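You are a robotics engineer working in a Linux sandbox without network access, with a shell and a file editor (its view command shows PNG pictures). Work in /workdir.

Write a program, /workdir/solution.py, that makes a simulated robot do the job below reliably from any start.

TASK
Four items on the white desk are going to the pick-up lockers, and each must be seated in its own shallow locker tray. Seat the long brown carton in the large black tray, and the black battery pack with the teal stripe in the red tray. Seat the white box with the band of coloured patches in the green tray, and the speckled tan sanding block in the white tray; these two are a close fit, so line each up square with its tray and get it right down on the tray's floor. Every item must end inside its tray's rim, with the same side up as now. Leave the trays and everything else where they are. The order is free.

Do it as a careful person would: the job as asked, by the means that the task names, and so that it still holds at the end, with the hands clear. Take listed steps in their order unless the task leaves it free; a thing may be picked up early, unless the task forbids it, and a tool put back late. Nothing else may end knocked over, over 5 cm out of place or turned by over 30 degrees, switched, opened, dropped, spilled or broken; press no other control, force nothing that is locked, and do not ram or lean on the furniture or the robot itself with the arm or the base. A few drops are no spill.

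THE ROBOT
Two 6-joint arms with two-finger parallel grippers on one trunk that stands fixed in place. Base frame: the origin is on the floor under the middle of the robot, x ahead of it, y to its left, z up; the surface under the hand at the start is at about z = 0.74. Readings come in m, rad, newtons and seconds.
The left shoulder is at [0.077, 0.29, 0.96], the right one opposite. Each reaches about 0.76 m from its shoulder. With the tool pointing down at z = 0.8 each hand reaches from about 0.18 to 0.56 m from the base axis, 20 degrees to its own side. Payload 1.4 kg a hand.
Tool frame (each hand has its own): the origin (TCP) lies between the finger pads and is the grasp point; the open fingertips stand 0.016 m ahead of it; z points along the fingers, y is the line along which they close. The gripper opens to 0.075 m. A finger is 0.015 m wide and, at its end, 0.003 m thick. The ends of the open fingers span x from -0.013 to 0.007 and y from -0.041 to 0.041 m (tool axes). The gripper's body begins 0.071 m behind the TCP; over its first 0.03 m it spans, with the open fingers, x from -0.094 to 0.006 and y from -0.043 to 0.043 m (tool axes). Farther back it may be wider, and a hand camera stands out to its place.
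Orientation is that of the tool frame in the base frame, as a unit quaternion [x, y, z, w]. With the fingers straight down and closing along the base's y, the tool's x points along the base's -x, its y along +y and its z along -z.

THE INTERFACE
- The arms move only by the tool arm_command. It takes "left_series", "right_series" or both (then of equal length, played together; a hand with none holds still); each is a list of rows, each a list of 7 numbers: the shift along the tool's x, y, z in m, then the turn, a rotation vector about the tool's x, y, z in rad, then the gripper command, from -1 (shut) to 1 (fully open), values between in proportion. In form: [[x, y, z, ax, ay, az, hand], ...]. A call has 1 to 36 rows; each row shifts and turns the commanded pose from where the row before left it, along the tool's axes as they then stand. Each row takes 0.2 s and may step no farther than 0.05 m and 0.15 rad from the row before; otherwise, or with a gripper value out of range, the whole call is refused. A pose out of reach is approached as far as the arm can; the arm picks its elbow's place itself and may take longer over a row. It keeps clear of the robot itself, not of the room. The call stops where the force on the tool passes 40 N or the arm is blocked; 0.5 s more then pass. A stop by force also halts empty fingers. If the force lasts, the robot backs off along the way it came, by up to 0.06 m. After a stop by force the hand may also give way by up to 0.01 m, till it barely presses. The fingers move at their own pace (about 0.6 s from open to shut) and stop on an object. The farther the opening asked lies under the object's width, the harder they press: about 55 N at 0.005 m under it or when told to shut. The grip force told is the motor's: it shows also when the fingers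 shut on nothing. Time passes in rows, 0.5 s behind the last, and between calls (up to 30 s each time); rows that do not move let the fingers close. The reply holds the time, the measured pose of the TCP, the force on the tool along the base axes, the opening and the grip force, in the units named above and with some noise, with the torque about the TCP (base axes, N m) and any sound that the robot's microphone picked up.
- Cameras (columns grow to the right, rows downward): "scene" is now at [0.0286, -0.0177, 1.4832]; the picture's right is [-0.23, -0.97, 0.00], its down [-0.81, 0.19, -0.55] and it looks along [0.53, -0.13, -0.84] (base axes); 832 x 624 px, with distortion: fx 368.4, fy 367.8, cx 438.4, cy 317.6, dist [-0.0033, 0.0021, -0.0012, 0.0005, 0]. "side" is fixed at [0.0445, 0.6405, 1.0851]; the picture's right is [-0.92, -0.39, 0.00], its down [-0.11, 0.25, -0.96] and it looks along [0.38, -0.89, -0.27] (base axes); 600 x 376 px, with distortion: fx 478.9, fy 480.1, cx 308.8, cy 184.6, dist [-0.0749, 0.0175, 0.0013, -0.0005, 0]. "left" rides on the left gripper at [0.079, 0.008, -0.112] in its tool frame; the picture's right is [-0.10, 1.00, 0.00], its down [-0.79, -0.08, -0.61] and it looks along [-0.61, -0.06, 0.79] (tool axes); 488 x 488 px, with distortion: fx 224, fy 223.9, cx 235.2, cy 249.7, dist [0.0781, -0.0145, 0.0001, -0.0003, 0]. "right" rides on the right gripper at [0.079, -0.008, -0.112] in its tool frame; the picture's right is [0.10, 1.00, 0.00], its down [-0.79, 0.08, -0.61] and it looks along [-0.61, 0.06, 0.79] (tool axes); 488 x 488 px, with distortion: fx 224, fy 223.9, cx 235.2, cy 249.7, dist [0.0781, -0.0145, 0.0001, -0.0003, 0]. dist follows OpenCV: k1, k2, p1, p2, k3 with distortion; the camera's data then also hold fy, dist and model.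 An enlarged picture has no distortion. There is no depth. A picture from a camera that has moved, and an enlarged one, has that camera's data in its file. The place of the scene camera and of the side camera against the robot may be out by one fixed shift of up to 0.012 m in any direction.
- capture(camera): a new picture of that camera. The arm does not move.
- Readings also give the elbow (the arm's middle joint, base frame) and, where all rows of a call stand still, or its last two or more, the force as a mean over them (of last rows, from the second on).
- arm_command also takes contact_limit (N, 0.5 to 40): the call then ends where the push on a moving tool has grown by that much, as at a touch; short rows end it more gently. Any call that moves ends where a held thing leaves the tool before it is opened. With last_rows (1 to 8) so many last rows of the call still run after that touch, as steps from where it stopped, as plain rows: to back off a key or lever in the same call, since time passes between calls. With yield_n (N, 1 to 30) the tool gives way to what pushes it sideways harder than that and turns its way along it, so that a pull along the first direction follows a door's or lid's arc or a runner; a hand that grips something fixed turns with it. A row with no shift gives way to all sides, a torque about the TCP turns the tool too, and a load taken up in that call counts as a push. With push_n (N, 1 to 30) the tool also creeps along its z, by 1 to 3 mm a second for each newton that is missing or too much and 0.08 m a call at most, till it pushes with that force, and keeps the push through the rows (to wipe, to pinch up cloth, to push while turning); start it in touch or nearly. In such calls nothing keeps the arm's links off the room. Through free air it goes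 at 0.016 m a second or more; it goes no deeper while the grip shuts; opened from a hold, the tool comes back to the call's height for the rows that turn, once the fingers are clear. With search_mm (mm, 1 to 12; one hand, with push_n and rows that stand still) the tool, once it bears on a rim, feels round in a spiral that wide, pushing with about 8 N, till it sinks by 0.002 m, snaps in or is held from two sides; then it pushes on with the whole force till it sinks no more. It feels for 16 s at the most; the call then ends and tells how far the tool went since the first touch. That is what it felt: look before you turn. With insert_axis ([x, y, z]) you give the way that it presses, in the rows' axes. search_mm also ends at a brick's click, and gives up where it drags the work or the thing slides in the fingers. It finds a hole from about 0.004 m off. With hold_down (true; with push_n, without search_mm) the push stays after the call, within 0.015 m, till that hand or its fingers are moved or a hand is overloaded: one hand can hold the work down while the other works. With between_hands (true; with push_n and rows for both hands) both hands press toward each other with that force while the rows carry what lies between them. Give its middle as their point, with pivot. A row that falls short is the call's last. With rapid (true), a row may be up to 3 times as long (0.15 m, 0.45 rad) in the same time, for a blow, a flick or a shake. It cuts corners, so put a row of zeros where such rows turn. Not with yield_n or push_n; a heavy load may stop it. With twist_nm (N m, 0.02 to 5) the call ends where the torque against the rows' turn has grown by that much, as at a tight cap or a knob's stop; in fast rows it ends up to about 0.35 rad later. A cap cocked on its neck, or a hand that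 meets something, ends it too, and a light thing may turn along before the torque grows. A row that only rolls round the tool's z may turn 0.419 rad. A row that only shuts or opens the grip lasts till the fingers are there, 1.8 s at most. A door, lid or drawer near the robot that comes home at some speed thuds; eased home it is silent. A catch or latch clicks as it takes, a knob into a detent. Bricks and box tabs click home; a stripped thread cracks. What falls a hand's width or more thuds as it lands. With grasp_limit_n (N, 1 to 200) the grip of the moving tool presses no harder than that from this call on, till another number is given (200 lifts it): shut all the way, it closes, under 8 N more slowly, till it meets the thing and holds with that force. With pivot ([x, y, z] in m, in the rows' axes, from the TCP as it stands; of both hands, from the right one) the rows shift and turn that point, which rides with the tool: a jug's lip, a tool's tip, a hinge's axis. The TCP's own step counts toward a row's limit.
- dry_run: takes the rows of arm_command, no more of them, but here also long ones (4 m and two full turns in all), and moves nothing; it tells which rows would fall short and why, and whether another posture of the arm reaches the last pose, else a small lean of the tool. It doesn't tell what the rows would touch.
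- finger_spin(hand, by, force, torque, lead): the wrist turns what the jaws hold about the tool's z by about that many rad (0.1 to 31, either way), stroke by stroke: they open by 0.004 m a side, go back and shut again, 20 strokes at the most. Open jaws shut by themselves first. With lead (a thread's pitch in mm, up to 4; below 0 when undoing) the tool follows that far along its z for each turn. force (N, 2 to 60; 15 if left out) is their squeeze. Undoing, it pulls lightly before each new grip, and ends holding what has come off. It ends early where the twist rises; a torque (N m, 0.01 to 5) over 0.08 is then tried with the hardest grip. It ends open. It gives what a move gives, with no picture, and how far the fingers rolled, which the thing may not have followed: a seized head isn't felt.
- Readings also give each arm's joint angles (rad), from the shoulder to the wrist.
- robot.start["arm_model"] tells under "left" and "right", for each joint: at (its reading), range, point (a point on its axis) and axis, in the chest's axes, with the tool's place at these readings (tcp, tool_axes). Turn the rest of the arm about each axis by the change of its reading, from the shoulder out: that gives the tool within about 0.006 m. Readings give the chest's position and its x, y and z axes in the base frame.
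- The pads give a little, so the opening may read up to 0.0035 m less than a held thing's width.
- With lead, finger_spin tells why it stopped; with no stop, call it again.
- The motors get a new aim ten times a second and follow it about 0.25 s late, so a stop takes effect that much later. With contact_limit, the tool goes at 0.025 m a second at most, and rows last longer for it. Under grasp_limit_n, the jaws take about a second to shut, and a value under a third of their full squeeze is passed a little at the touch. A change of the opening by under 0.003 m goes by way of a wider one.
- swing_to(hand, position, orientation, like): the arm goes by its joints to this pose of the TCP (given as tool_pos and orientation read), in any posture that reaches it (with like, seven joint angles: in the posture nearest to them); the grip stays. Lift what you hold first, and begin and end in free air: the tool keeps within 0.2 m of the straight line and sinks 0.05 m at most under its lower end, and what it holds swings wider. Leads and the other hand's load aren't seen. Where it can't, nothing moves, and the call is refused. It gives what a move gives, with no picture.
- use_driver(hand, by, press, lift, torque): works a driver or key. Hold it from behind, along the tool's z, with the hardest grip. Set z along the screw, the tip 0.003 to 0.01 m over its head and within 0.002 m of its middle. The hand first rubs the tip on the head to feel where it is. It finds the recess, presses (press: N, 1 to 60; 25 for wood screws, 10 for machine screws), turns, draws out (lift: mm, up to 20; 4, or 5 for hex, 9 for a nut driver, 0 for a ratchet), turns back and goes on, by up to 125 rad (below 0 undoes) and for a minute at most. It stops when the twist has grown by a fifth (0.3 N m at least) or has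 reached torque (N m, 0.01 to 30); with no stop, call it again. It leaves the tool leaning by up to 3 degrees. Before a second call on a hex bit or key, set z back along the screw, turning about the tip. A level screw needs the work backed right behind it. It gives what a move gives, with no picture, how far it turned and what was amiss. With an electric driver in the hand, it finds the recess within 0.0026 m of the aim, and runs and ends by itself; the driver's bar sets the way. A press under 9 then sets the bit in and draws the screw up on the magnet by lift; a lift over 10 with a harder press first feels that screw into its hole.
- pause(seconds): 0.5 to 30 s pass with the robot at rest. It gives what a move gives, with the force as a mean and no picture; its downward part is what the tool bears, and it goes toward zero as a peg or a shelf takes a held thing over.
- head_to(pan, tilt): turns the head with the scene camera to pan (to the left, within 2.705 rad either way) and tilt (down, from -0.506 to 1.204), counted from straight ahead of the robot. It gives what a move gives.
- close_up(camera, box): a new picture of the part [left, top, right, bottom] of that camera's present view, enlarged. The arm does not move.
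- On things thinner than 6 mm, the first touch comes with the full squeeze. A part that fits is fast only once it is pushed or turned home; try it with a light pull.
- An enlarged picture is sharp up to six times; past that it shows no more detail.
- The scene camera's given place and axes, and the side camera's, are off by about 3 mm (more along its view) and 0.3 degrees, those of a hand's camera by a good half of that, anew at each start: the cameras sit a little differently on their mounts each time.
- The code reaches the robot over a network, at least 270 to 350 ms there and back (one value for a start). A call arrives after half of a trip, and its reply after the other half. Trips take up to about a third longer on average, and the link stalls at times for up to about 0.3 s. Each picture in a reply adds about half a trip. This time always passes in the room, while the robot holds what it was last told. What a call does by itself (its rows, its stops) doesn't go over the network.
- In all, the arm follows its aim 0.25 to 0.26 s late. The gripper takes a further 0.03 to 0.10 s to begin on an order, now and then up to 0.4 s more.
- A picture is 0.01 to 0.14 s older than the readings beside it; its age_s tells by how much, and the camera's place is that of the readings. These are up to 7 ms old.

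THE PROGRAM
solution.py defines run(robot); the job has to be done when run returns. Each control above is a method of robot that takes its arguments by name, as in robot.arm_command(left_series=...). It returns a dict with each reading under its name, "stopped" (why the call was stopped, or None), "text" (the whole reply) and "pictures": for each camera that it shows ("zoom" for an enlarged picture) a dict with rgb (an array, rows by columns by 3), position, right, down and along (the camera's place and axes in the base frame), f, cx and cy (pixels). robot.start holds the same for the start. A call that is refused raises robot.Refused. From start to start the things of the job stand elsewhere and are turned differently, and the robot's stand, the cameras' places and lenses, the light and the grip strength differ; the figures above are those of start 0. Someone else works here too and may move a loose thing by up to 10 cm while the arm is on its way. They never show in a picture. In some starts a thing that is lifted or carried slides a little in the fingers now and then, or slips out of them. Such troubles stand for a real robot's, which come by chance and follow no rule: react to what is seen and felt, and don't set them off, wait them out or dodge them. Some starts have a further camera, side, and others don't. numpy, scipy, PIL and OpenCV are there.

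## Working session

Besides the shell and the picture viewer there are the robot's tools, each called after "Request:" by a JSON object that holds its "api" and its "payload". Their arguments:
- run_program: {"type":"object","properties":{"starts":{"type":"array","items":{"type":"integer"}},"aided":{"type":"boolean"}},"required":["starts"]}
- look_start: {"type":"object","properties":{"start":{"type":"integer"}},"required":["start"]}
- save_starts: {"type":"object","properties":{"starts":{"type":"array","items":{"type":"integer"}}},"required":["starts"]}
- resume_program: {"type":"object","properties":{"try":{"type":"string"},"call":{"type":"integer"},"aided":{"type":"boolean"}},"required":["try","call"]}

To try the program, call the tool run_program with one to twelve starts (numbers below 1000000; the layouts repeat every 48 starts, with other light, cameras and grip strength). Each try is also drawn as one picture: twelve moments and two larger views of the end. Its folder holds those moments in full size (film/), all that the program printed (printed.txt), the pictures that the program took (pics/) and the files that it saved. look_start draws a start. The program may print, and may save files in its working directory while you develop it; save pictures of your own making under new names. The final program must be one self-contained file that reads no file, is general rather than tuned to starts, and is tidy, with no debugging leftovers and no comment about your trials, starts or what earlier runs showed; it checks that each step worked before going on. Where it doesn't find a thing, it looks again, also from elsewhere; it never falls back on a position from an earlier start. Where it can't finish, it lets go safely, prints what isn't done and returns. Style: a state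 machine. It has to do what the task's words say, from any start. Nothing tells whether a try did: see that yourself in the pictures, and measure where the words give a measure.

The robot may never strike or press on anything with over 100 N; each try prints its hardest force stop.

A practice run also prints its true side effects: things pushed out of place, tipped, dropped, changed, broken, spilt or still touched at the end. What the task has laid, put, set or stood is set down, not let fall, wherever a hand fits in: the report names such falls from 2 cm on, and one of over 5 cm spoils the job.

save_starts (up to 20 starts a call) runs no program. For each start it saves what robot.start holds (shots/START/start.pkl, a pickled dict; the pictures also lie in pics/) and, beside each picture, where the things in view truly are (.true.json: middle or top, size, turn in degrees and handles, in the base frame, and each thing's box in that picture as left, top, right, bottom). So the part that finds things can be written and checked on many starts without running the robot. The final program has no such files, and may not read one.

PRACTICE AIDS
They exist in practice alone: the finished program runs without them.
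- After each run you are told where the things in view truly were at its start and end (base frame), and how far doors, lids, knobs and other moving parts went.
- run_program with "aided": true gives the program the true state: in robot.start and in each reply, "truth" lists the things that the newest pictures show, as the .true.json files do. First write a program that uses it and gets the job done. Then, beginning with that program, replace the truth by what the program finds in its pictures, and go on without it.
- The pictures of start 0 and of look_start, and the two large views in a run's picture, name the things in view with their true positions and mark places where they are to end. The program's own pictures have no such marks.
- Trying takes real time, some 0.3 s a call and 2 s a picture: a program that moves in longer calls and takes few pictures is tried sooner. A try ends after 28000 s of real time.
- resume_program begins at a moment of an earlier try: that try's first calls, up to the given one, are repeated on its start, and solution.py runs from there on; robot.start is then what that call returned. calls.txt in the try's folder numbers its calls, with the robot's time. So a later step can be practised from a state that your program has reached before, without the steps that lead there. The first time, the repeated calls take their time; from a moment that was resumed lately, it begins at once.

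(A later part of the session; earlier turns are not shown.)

View /workdir/v/m1.png

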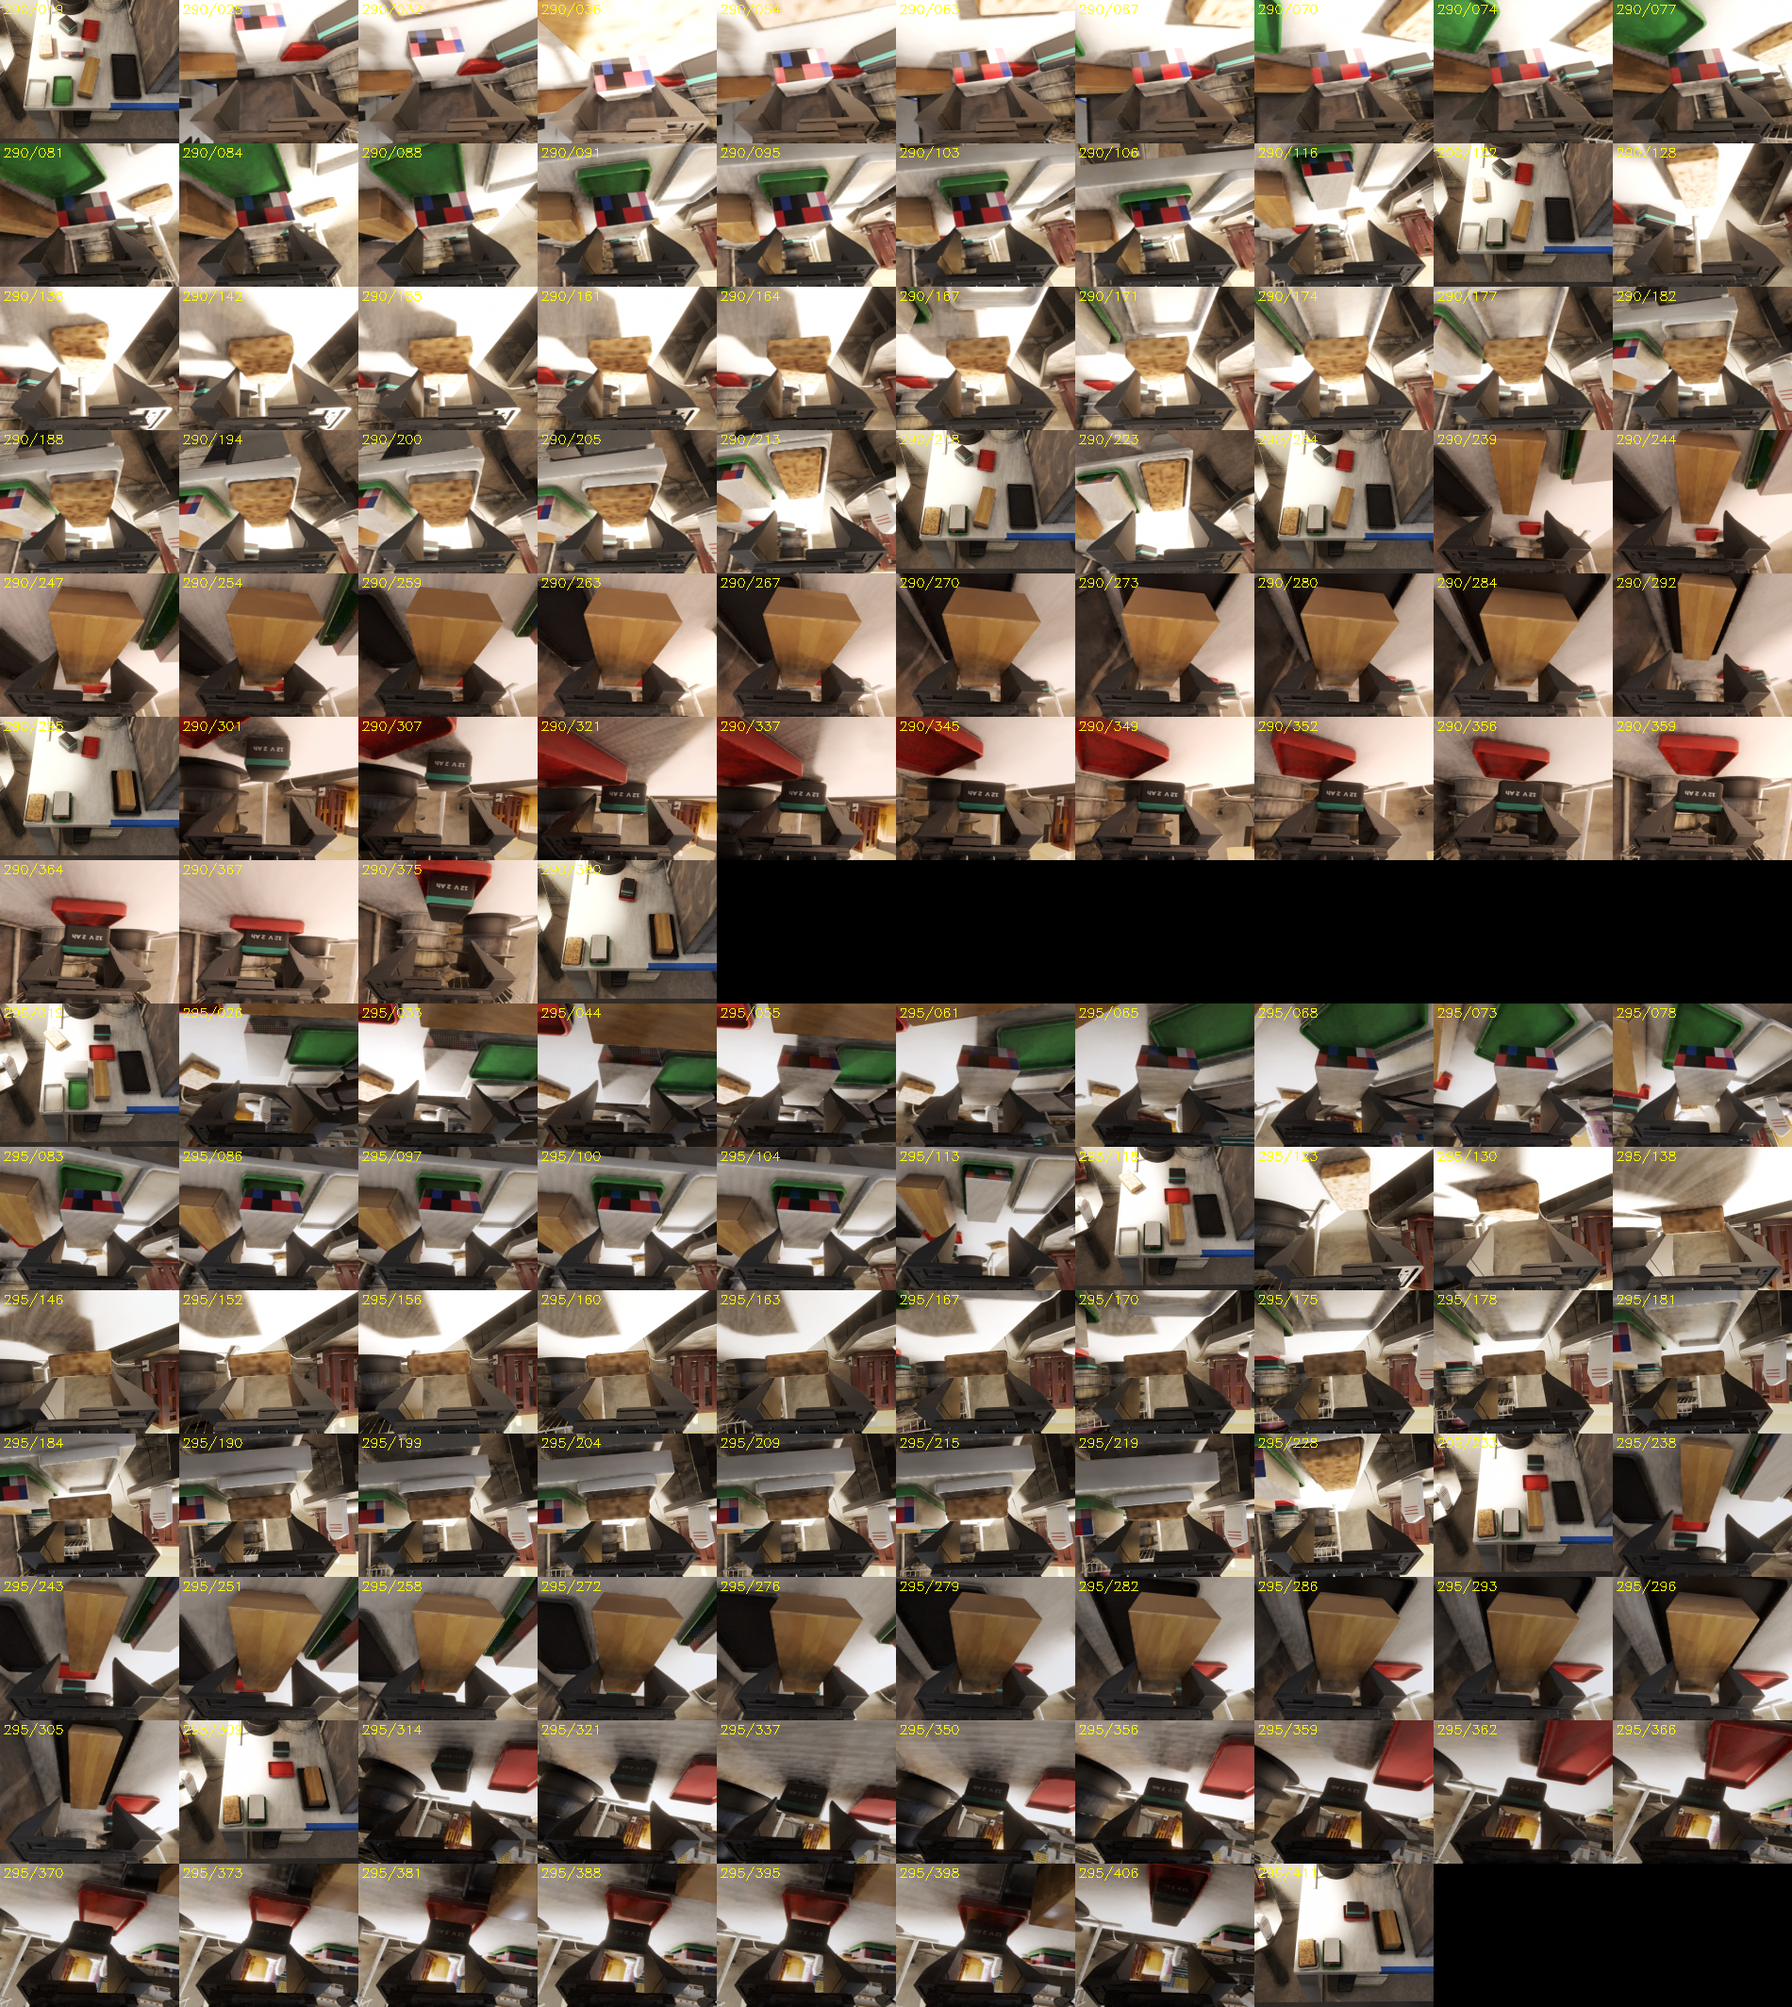

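View /workdir/v/m2.png

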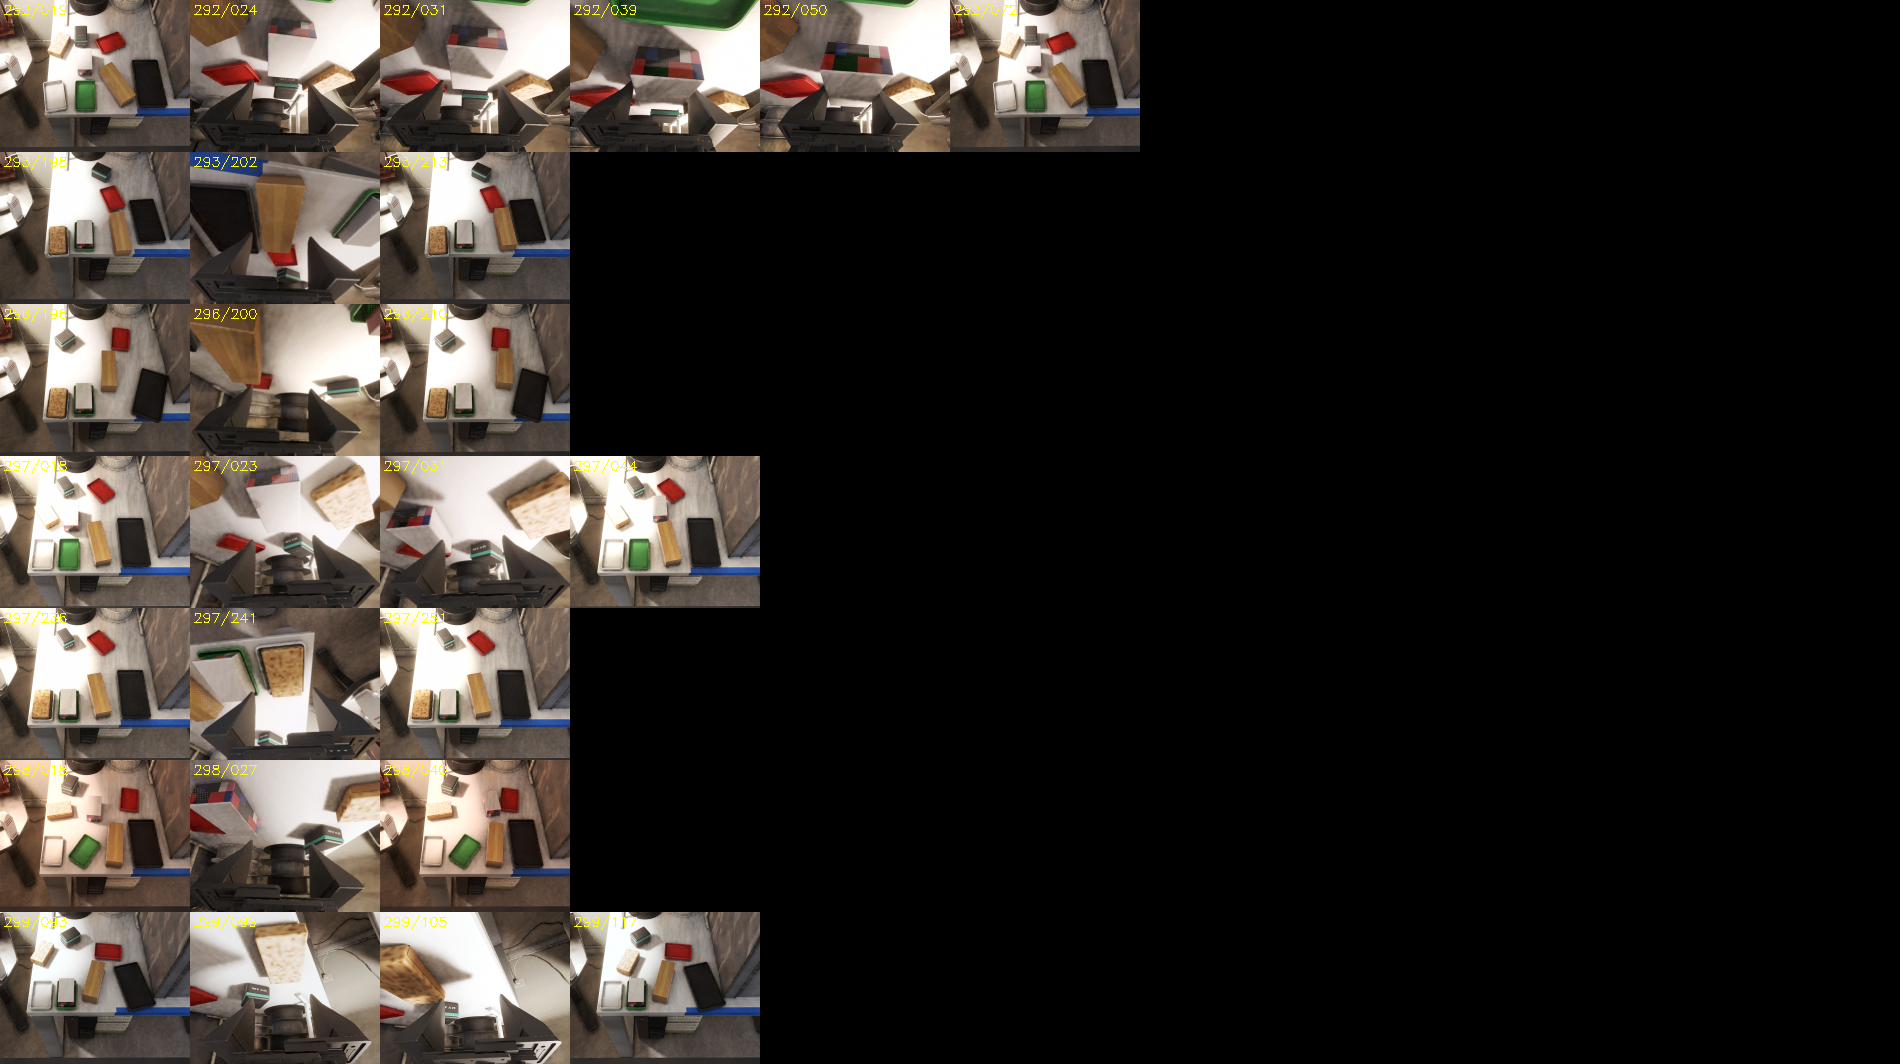

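View /workdir/runs/035_start295/film.png

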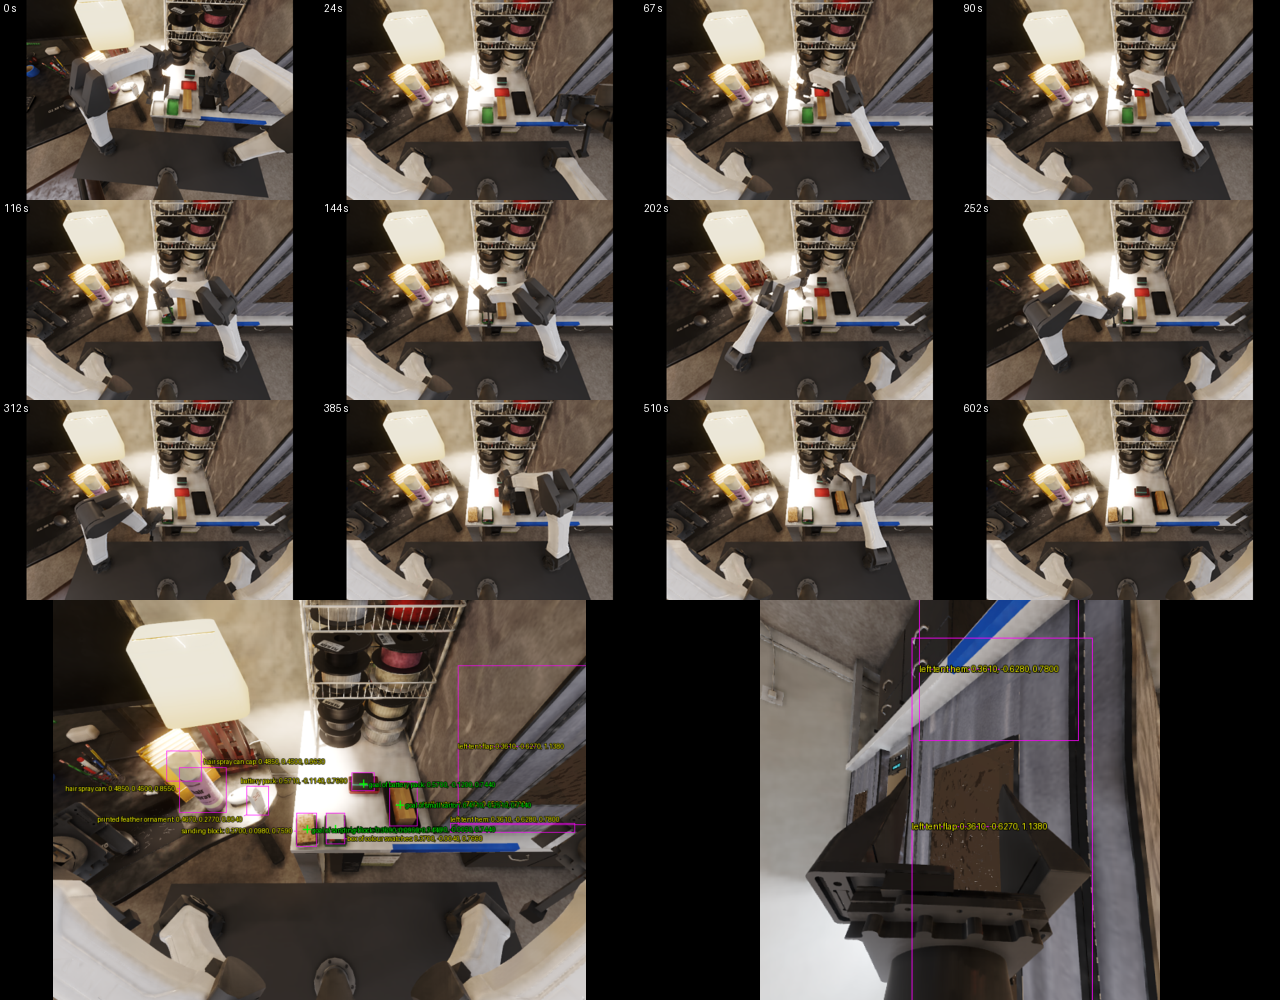

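```bash
cd /workdir && sed -n 36,68p runs/035_start292/calls.txt; ls runs/035_start292/pics | head -30; grep -n "class Job" solution.py; sed -n '/^class Job/,$p' solution.py
```

```text
36 85.3 s arm_command
37 86.6 s pause
38 87.9 s arm_command
39 89.2 s pause
40 89.6 s close_up
41 91.2 s arm_command
42 92.6 s pause
43 94.0 s pause
44 95.3 s pause
45 96.6 s pause
46 97.6 s arm_command
47 99.0 s pause
48 100.4 s arm_command
49 101.8 s pause
50 103.3 s arm_command
51 104.6 s pause
52 105.7 s arm_command
53 107.0 s pause
54 115.1 s arm_command
55 117.7 s arm_command
56 119.0 s pause
57 120.4 s pause
58 120.7 s close_up
59 134.0 s arm_command
60 136.4 s arm_command
61 137.7 s pause
62 139.1 s pause
63 139.4 s close_up
64 143.3 s arm_command
65 144.6 s pause
66 147.3 s arm_command
67 148.6 s pause
68 149.0 s close_up
000_left.json
000_left.png
000_right.json
000_right.png
000_scene.json
000_scene.png
000_side.json
000_side.png
010_scene.json
010_scene.png
011_zoom.json
011_zoom.png
019_zoom.json
019_zoom.png
024_zoom.json
024_zoom.png
031_zoom.json
031_zoom.png
039_zoom.json
039_zoom.png
050_zoom.json
050_zoom.png
072_zoom.json
072_zoom.png
078_zoom.json
078_zoom.png
084_zoom.json
084_zoom.png
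092_zoom.json
092_zoom.png
1440:class Job:
class Job:
    """The state machine.  Each state returns the next one, or None at the end."""
    ORDER = ("white box", "sanding block", "carton", "battery")
    HEAD_VIEWS = ((0.0, 1.02), (0.12, 1.12), (-0.15, 0.95))    # pan from the desk's heading, and tilt
    DESK_OUTLINE = ((0.19, -0.38, 0.0), (0.19, 0.28, 0.0), (0.8, 0.0, 0.05))    # along that heading
    LEAST_CORNER = 0.0008
    STRIDE = 0.04             # how far an item is carried between two looks
    HAND_STRICTNESS = 1.25    # a hand's camera sees more clutter than the head's, so its finds must fit better
    MOST_TRIES = 8
    MOST_STATES = 900

    def __init__(self, robot):
        self.robot = robot
        self.arms = [Arm(robot, side) for side in ("left", "right")]
        self.desk = Desk()
        self.seated, self.relayed, self.hard_to_see = set(), set(), set()
        self.tries = Counter()
        self.head = self.wide = None    # the head's angles, and its whole view at them
        self.move = None
        self.hold = None          # the tool's pose in the frame of the item that it grips
        self.origin = None        # where that item was picked up
        self.spot = None          # where on the desk it is to be set down, or None for its tray
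        self.goal = None          # the pose that it is to have there, in the frame of the spot or the tray
        self.path = None          # the tool's poses on the rest of the way there
        self.planned_hold = None
        self.halts = 0

    def run(self):
        state = self.find_desk
        for _ in range(self.MOST_STATES):
            try:
                state = state()
            except (Halted, self.robot.Refused):
                state = self.recover
            if state is None:
                break
        self.finish()

    # ------------------------------------------------------------ seeing

    def wide_view(self, pan, tilt):
        if (pan, tilt) != self.head:
            self.robot.head_to(pan=float(pan), tilt=tilt)
            self.head, self.wide = (pan, tilt), View(self.robot.capture(camera="scene")["pictures"]["scene"])
        return self.wide

    def head_view(self, pan, tilt):
        """The part of the head camera's view that shows the desk, enlarged."""
        wide = self.wide_view(self.desk.heading + pan, tilt)
        outline = apply(flat_pose(0, 0, self.desk.heading), self.DESK_OUTLINE)
        pixels = np.clip(wide.project(outline), 0, wide.rgb.shape[1::-1])
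        box = [int(value) for value in (*pixels.min(axis=0), *pixels.max(axis=0))]
        view = View(self.robot.close_up(camera="scene", box=box)["pictures"]["zoom"])
        hide_stand(view)
        return view

    def unseen(self):
        return [name for name in SHAPES if name not in self.desk.things]

    def look(self, arm, focus=None, in_tray=False):
        """Updates the arm's error, the hold and the map from a hand picture.  Returns the names of the things
        that are not where the map has them.  focus is a thing that is sought anew near its place.
        in_tray: the edges of a tray lie close round the gripped item and are easily taken for its own."""
        view, desk, held = arm.picture(), self.desk, {}
        if self.hold is not None:
            held[self.move.name] = self.item_in_hand(view, 0.15 if in_tray else 0.06)
            self.hold = inverse(held[self.move.name])
            hide(view, [corners_of(self.move.name, held[self.move.name])], 0.006)
        hide_fingers(view, arm.opening)
        way = (0.3, 1.0) if arm.last_seen is None else gap(arm.reading, arm.last_seen)
        deviation = spread(min(0.008, 0.0015 + 0.025 * way[0]), min(2.5, 0.4 + 5 * way[0] + way[1]))
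        sighting = desk.locate_hand(view, arm.tool, deviation, held)
        arm.located, fits = sighting.quality > 0.33, sighting.fits
        if arm.located:
            arm.error, arm.last_seen = offset(sighting.tool, arm.reading), arm.reading
            desk.things.update(sighting.things)
        desk.things.update({name: arm.tool @ frame for name, frame in held.items()})
        if focus in fits:
            frame, fit = settle_on_edges(view, arm.tool, focus, desk.things[focus], desk.freedom(focus, 0.005, 3),
                                         without(desk.things, focus))
            if (fit.edges > max(0.45, fits[focus].edges + 0.04) and fit.count > 12
                    and fit.edges * fit.count > fits[focus].edges * fits[focus].count + 1):
                desk.things[focus], fits[focus] = frame, fit
        return {name for name, fit in fits.items() if fit.count > (8 if name == focus else 25)
                and fit.score < 0.7 * Desk.LEAST_SCORE[name]} - self.hard_to_see

    def item_in_hand(self, view, margin):
        """The gripped item's pose in the tool's axes.  It may have slid down or turned between the fingers,
        or, if they stand wider than it is, sit askew.  Such poses must fit better by the margin."""
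        name, to_tool = self.move.name, inverse(self.move.arm.tool)
        others = {other: to_tool @ frame for other, frame in without(self.desk.things, name).items()}
        expected, askew = inverse(self.hold), self.move.arm.opening > SHAPES[name].size[1] - 0.0005
        freedom = np.ones(6) if askew else np.array([1, 0.6, 1, 0.25, 1, 0.25])
        near, far = freedom * spread(0.001, 0.7), freedom * spread((0.004, 0.0015, 0.004), (2.5, 4, 2.5))

        def best_of(starts):
            frame, _ = max((settle_on_edges(view, pose(), name, start, far, others) for start in starts),
                           key=lambda found: found[1].certainty)
            return settle_on_edges(view, pose(), name, frame, 2 * near, others)

        best, to_beat = expected, 0.35
        for frame, fit in (settle_on_edges(view, pose(), name, expected, near, others), best_of([expected])):
            if fit.edges > to_beat:
                best, to_beat = frame, fit.edges + margin
        if to_beat < 0.55 + margin:
            slides = [shifted(turned(pitch=swivel) @ expected, -drop * to_tool[:3, 2])
                      for drop in (0.0, 0.011, 0.022, 0.033) for swivel in (0, -11, 11)]
            twists = [turned(roll, 0, yaw) @ expected for roll, yaw in itertools.product(range(-14, 15, 7), repeat=2)]
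            frame, fit = best_of(slides + twists if askew else slides)
            if fit.certainty > max(to_beat, 0.48):
                best = frame
        return best

    def hand_view(self, arm):
        view = arm.picture()
        hide_fingers(view, arm.opening)
        return view

    @property
    def tray(self):
        """The name of the tray that the gripped item is bound for, or None."""
        return TRAY_OF[self.move.name] if self.spot is None else None

    def site(self):
        return self.desk.things[self.tray] if self.tray else self.spot

    def destination(self):
        return self.site() @ self.goal

    def goals(self):
        """The poses in which the item can be set down with the present hold: the best for each way round."""
        planner = Planner(self.desk, self.move.name)
        rests, costs = (ALL_SEATS if self.tray else RESTS)[self.move.name]
        options = [planner.placings(self.move.arm, self.hold[None], self.site(), rests[flip::2], costs[flip::2], 400)
                   for flip in (0, 1)]
        return [items[0] for cost, items in sorted(options, key=lambda option: option[0][0]) if np.isfinite(cost[0])]

    def lowest_corner(self):
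        """The height of the gripped item's lowest corner."""
        return corners_of(self.move.name, self.move.arm.tool @ inverse(self.hold))[:, 2].min()

    def still_held(self):
        return abs(self.move.arm.opening - SHAPES[self.move.name].size[1]) < 0.007

    def lose_item(self):
        """The item has left the hand, and only a survey can tell where it lies."""
        self.hold = None
        del self.desk.things[self.move.name]

    # ------------------------------------------------------------ states

    def find_desk(self):
        """Finds the desk's heading in a wide view, and its corner in an enlarged one.  From then on each arm is
        parked swung outward, so that the other can reach across, or raised if the desk lies to its side."""
        desk = self.desk
        for arm in self.arms:
            arm.park()
        for (pan, tilt), aside in zip(self.HEAD_VIEWS, (0.0, -0.5, 0.5)):
            desk.heading = desk_heading(self.wide_view(aside, tilt))
            clearness, desk.corner = desk_corner(self.head_view(pan, tilt), desk.heading)
            if clearness > self.LEAST_CORNER:
                break
        else:
            return None
        for arm in self.arms:
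            side = np.sign(arm.kinematics.base[1])
            rest = Arm.RAISED if side * desk.heading > 0 else Arm.FOLDED + side * Arm.OUTWARD
            if path_is_free(arm, arm.joint_path(Arm.FOLDED, rest), FULL_OPENING, desk.obstacles(), 0.03):
                arm.rest, arm.parked = rest, False
        return self.survey

    def survey(self):
        """Maps the desk from the head camera, with the arms out of its view."""
        for arm in self.arms:
            arm.park()
        before, sought = dict(self.desk.things), list(SHAPES)
        for angles in self.HEAD_VIEWS:
            self.desk.search(self.head_view(*angles), sought)
            sought = self.unseen()
            if not sought:
                break
        unmoved = {name for name, frame in self.desk.things.items()
                   if name in before and np.all(gap(frame, before[name]) < (0.012, 0.2))}
        self.seated = {name for name in self.seated if {name, TRAY_OF[name]} <= unmoved}
        self.hard_to_see &= unmoved
        return self.search_by_hand if sought and self.tries["search"] < 3 else self.choose

    def search_by_hand(self):
        """Looks for what the head camera doesn't show, with each hand's camera from above the desk."""
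        self.tries["search"] += 1
        for (ahead, lean), (arm, across) in itertools.product(((0.09, 0), (0.2, 20)), zip(self.arms, (0.12, 0.33))):
            tool = self.desk.corner @ shifted(turned(pitch=-lean) @ STRAIGHT_DOWN, (ahead, -across, 0.14))
            path = Planner(self.desk, self.ORDER[0]).approach(arm, tool)
            if path and self.unseen():
                arm.follow(path)
                self.look(arm)
                self.desk.search(self.hand_view(arm), self.unseen(), self.HAND_STRICTNESS)
                arm.park()
        return self.choose

    def choose(self):
        for name in sorted(self.ORDER, key=lambda item: self.tries[item] // 3):
            known = name in self.desk.things and TRAY_OF[name] in self.desk.things
            if known and name not in self.seated and self.tries[name] < self.MOST_TRIES:
                self.move = Planner(self.desk, name).best_move(self.arms, self.arms, name not in self.relayed)
                if self.move is not None:
                    self.tries[name] += 1
                    self.halts = 0
                    return self.approach
        return None

    def doubt(self, names):
        """Has the head camera check on things; those that it finds unmoved are merely hard to see by hand."""
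        self.hard_to_see |= names
        return self.withdraw

    def approach(self):
        """Hovers over the item, finds it with the hand's camera and plans anew for the arm's true pose."""
        name, arm = self.move.name, self.move.arm
        planner = Planner(self.desk, name)
        arm.follow(planner.approach(arm, self.desk.things[name] @ self.move.pick))
        missing = self.look(arm, name)
        for _ in range(2):
            if not arm.located:
                arm.move_to(shifted(arm.tool, self.desk.corner[:3, :3] @ (-0.02, 0, 0.02)))
                missing = self.look(arm, name)
        if missing:
            return self.doubt(missing)
        if self.desk.is_seated(name):
            self.seated.add(name)
            return self.withdraw
        move = planner.best_move([arm], self.arms, name not in self.relayed)
        if move is None:
            return self.withdraw
        self.move = move
        hover = arm.drawn_in(shifted(self.desk.things[name] @ move.pick, UP * HOVER))
        path = arm.joint_path(arm.solve(arm.tool)[0], arm.solve(hover)[0])
        if not path_is_free(arm, path, FULL_OPENING, self.desk.obstacles(), 0.01):
            arm.park()
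            path = planner.approach(arm, self.desk.things[name] @ move.pick)
        arm.follow(path)
        return self.descend

    def descend(self):
        """Goes down round the item, with a look just over its top and one between the fingers."""
        name, arm, pick = self.move.name, self.move.arm, self.move.pick
        tips = apply(pick, hand_spheres(FULL_OPENING)[:, :3])[:, 2].min()
        for height in (SHAPES[name].size[2] - tips + 0.014, 0.0):
            arm.steer(shifted(self.desk.things[name] @ pick, UP * height), 0.004, rounds=2, contact_limit=arm.bump)
            if name in self.look(arm, name):
                return self.doubt({name})
            arm.steer(shifted(self.desk.things[name] @ pick, UP * height), 0.002, contact_limit=arm.bump)
        return self.grasp

    def grasp(self):
        name, arm = self.move.name, self.move.arm
        item = self.desk.things[name]
        if item[:3, 0] @ arm.tool[:3, 0] > 0:
            item = item @ END_FOR_END
        hold = squared(inverse(item) @ arm.tool)
        arm.set_opening(0.0, grasp_limit_n=SQUEEZE[name])
        if not self.still_held():
            return self.withdraw
        self.hold, self.origin, self.spot = hold, item, self.move.spot
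        return self.lift

    def lift(self):
        self.move.arm.rise(0.022)
        self.look(self.move.arm)
        return self.route if self.still_held() else self.recover

    def route(self):
        """Plans a low way to above where the item is to stand, and brings the item to its beginning."""
        name, arm = self.move.name, self.move.arm
        for goal in self.goals():
            path = Planner(self.desk, name).carry(arm, self.hold, arm.tool @ inverse(self.hold), goal)
            if path:
                self.goal, self.path, self.planned_hold = inverse(self.site()) @ goal, path[1:], self.hold
                arm.steer(path[0], 0.004, 0.01, 2)
                return self.carry
        return self.set_down_here if self.spot is self.origin else self.put_back

    def carry(self):
        """Takes the item one stride on, then looks whether it has slid in the fingers."""
        arm, corners = self.move.arm, corners_of(self.move.name, inverse(self.planned_hold))
        ways = np.linalg.norm(apply_each(np.array(self.path), corners) - apply(arm.tool, corners), axis=2).max(axis=1)
        count = max(1, int(np.sum(np.maximum.accumulate(ways) < self.STRIDE)))
        stride = arm.drawn_in(self.path[:count])
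        arm.follow(stride)
        del self.path[:count]
        if np.linalg.norm((arm.tool - stride[-1])[:2, 3]) > 0.012:
            return self.recover
        if not self.path:
            return self.align
        self.look(arm)
        if not self.still_held():
            return self.recover
        sunk = apply(arm.tool, corners)[:, 2].min() - self.lowest_corner()
        return self.route if sunk > 0.006 else self.carry

    def back_off(self):
        """Something held the item back: lifts it clear and looks before going on."""
        arm = self.move.arm
        arm.rise(np.clip(DESK_Z + 0.045 - self.lowest_corner(), 0.01, 0.03))
        self.look(arm)
        return self.route if self.still_held() else self.recover

    def align(self):
        """Lines the item up just over the rim, by pictures that show both."""
        name, arm, tray = self.move.name, self.move.arm, self.tray
        height = 0.011 + (SHAPES[tray].size[2] if tray else 0.0)
        for _ in range(4):
            missing = self.look(arm, tray)
            if not self.still_held():
                return self.recover
            if tray in missing:
                return self.seek_tray
            same_way = [goal for goal in self.goals() if goal[:3, 0] @ self.destination()[:3, 0] > 0]
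            if not same_way:
                return self.route
            self.goal = inverse(self.site()) @ same_way[0]
            tool = arm.drawn_in(with_clear_underside(name, self.destination(), height) @ self.hold, Arm.FULL_REACH)
            if np.all(gap(tool, arm.tool) < (0.003, 0.025)):
                break
            arm.steer(tool, 0.0015)
        return self.tuck_in if tray and SHAPES[tray].size[0] - SHAPES[name].size[0] < 0.014 else self.lower

    def seek_tray(self):
        """The tray is not where it was.  Looks for it from the hand, then from the head."""
        tray, known = self.tray, self.site()
        self.hard_to_see.add(tray)
        for view, strictness in ((self.hand_view(self.move.arm), self.HAND_STRICTNESS),
                                 (self.head_view(*self.HEAD_VIEWS[0]), 1.0)):
            self.desk.search(view, [tray], strictness)
            if tray in self.desk.things:
                if gap(self.desk.things[tray], known)[0] > 0.01:
                    self.hard_to_see.remove(tray)
                return self.route
        self.desk.things[tray] = known
        return self.put_back

    def tuck_in(self):
        """For an item nearly as long as its tray: its far end goes in first and is brought up to the
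        far wall, so that all the play is left for the near end."""
        name, arm, site = self.move.name, self.move.arm, self.site()
        play = (SHAPES[self.tray].size[0] - SHAPES[name].size[0]) / 2 - TRAY_WALL

        def slanted(from_wall, height):
            return tipped(name, self.destination() @ pose((play - from_wall, 0, height)), 7)

        arm.steer(slanted(0.007, 0.018) @ self.hold, 0.002, rounds=2)
        arm.steer(slanted(0.007, 0.005) @ self.hold, 0.002, rounds=2, contact_limit=arm.bump)
        self.look(arm, in_tray=True)
        for _ in range(3):
            arm.steer(slanted(0.0005, 0.005) @ self.hold, 0.001, rounds=2, contact_limit=arm.bump)
            self.look(arm, in_tray=True)
            along, across, up = (inverse(slanted(0.0005, 0.005)) @ self.desk.things[name])[:3, 3]
            if (along > -0.0012 and abs(across) < 0.003 and up < 0.004) or gap(self.site(), site)[0] > 0.005:
                break
        self.goal = self.goal @ pose((play - 0.0012, 0, 0))
        return self.lower

    def lower(self):
        """Sets the item down, and lets go once a picture shows that it is down.  After the first
        press it only goes straight down, so that it doesn't drag a tray on whose rim it may lie."""
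        name, arm = self.move.name, self.move.arm
        aim = shifted(self.destination(), -UP * 0.001)
        for enough in (0.003, 0.005, 0.0065):
            arm.move_to(aim @ self.hold, 0.004, contact_limit=arm.bump)
            self.look(arm, in_tray=True)
            if not self.still_held():
                return self.recover
            excess = (corners_of(name, self.desk.things[name]) - corners_of(name, self.destination()))[:4, 2]
            if excess.min() < enough and excess.max() < 0.0065:
                return self.release
            aim = pose(self.desk.things[name][:3, 3] - UP * min(0.007, excess.mean() + 0.003), aim[:3, :3])
        self.halts += 1
        if self.halts > 2 or not self.tray:
            return self.release
        arm.relax()
        return self.back_off

    def release(self):
        name, arm = self.move.name, self.move.arm
        arm.relax()
        arm.open_to(release_opening(name))
        self.hold = None
        if self.spot is not None and self.spot is not self.origin:
            self.relayed.add(name)
        frame = self.desk.things[name]
        self.desk.things[name] = flat_pose(*frame[:2, 3], yaw_of(frame), DESK_Z + TRAY_FLOOR * (self.spot is None))
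        arm.rise(HOVER)
        return self.inspect

    def inspect(self):
        name, arm = self.move.name, self.move.arm
        arm.set_opening(FULL_OPENING)
        if name not in self.look(arm, name) and self.desk.is_seated(name):
            self.seated.add(name)
            self.hard_to_see.clear()
        return self.survey

    def put_back(self):
        """Returns the item to where it stood, so that the desk can be surveyed and a warier plan made."""
        self.spot = self.origin
        self.move.arm.wariness += 2
        return self.route

    def set_down_here(self):
        """The last resort: lowers the item until something bears it, and lets go."""
        name, arm = self.move.name, self.move.arm
        drop = self.lowest_corner() - DESK_Z
        try:
            arm.move_to(shifted(arm.tool, -UP * drop), 0.004, contact_limit=12)
        except Halted:
            pass
        arm.relax()
        arm.open_to(release_opening(name))
        self.lose_item()
        return self.withdraw

    def withdraw(self):
        arm = self.move.arm
        arm.open_to(FULL_OPENING)
        arm.rise(max(0.01, DESK_Z + 0.035 + HOVER - arm.tool[2, 3]))
        arm.set_opening(FULL_OPENING)
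        return self.survey

    def recover(self):
        """After a move that ended early, or a lost item."""
        self.halts += 1
        if self.move is None:
            return self.find_desk if self.halts < 6 else None
        self.move.arm.unjam()
        self.move.arm.wariness += 2
        if self.hold is not None and self.still_held():
            return self.back_off if self.halts < 3 else self.put_back if self.halts < 5 else self.set_down_here
        if self.hold is not None:
            self.lose_item()
        return self.withdraw if self.halts < 10 else None

    def finish(self):
        try:
            if self.hold is not None:
                self.set_down_here()
                self.withdraw()
            for arm in self.arms:
                arm.park()
        except (Halted, self.robot.Refused) as reason:
            print(f"The arms could not be parked: {reason}")
        for name in self.ORDER:
            if name not in self.seated:
                print(f"Not done: the {name} is not seated in the {TRAY_OF[name]}.")
        if len(self.seated) == len(self.ORDER):
            print("All four items are seated.")


def run(robot):
    Job(robot).run()
```

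```bash
cd /workdir && cmp solution.py final_035.py && cat > solution.py <<'E'
def run(robot):
    print(robot.start["stopped"])
    print(robot.start["text"])
E
```

```text
(no output)
```

Request:
{"api": "resume_program", "payload": {"try": "035_start292", "call": 41, "aided": true}}

```text
start 292: the program ran to its end; ended at 91 s after 0 calls; force stops 0; side effects: none; picture: runs/036_start292/film.png
truly, at the start (base frame, m): small carton middle [0.406, -0.128, 0.766], turned -151.0 degrees; scrap tray top [0.42, -0.26, 0.744], turned 0.0 degrees; box of colour swatches middle [0.51, -0.005, 0.762], turned 0.0 degrees; pass tray top [0.37, -0.005, 0.744], turned 0.0 degrees; sanding block middle [0.604, 0.107, 0.755], turned -23.0 degrees; bearing tray top [0.37, 0.115, 0.744], turned 9.0 degrees; battery pack middle [0.64, 0.01, 0.765], turned -90.0 degrees; reject tray top [0.616, -0.124, 0.744], turned 112.0 degrees; bearing tray middle [0.37, 0.115, 0.748], turned 9.0 degrees; printed feather ornament middle [0.467, 0.277, 0.804], turned -30.0 degrees; pass tray middle [0.37, -0.005, 0.748], turned 0.0 degrees; scrap tray middle [0.42, -0.26, 0.75], turned 0.0 degrees; computer mouse middle [0.515, 0.35, 0.763], turned -65.0 degrees; hair spray can cap middle [0.485, 0.45, 0.963], turned -82.0 degrees; hair spray can middle [0.485, 0.45, 0.855], turned -82.0 degrees; reject tray middle [0.616, -0.124, 0.748], turned 112.0 degrees
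truly, at the end (base frame, m): small carton middle [0.406, -0.128, 0.766], turned -151.0 degrees; scrap tray top [0.42, -0.26, 0.744], turned 0.0 degrees; box of colour swatches middle [0.515, -0.002, 0.786], turned 0.0 degrees; pass tray top [0.37, -0.005, 0.744], turned 0.0 degrees; sanding block middle [0.604, 0.107, 0.755], turned -23.0 degrees; bearing tray top [0.37, 0.115, 0.744], turned 9.0 degrees; battery pack middle [0.64, 0.01, 0.765], turned -90.0 degrees; reject tray top [0.616, -0.124, 0.744], turned 112.0 degrees; pass tray middle [0.37, -0.005, 0.748], turned 0.0 degrees; reject tray middle [0.616, -0.124, 0.748], turned 112.0 degrees; bearing tray middle [0.37, 0.115, 0.748], turned 9.0 degrees; printed feather ornament middle [0.467, 0.277, 0.804], turned -30.0 degrees; scrap tray middle [0.42, -0.26, 0.75], turned 0.0 degrees; hair spray can cap middle [0.485, 0.45, 0.963], turned -82.0 degrees; computer mouse middle [0.515, 0.35, 0.763], turned -65.0 degrees; filament spool middle [0.886, -0.033, 0.839], turned -132.0 degrees
truly, parts that move: left tent flap turns from 0 (shut) to 88 (open) degrees: 0 at the start, 0 to 0 on the way, 0 at the end; left tent hem turns from 0 (shut) to 88 (open) degrees: 0 at the start, 0 to 0 on the way, 0 at the end
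None
t: 91.2
left_tool_pos: [0.1614, 0.4316, 1.0631]
left_orientation: [-0.406, 0.829, 0.169, 0.345]
left_wrist_force: [1.2, -0.4, -0.5]
left_ft_torque: [0.03, -0.05, 0.01]
left_grip_width: 0.0749
left_grip_force: 0.2
left_joint angles: [-0.922, -0.888, 0.0, 2.124, 1.119, 1.564, -0.007]
left_elbow: [-0.052, 0.1531, 1.127]
right_tool_pos: [0.5175, -0.0018, 0.811]
right_orientation: [0.003, 0.976, 0.003, 0.219]
right_wrist_force: [12.0, 7.6, -2.6]
right_ft_torque: [0.0, 0.12, 0.05]
right_grip_width: 0.0593
right_grip_force: 1.0
right_joint angles: [0.609, 1.019, 0.0, 0.988, 0.761, 1.813, 0.567]
right_elbow: [0.2611, -0.1601, 1.098]
right joints allow a turn about the tool's z of: [1.396, -2.618]
chest position: [-0.0, 0.0001, 0.9601]
chest axes: [[1.0, 0.0, 0.0], [0.0, 1.0, 0.0], [0.0, 0.0, 1.0]]
head pan, tilt: [-0.002, 1.019]
```

```bash
cd /workdir && cp final_035.py solution.py && wc -l solution.py
```

```text
1898 solution.py
```

```bash
cd /workdir && cmp solution.py final_035.py && echo same
```

```text
same
```

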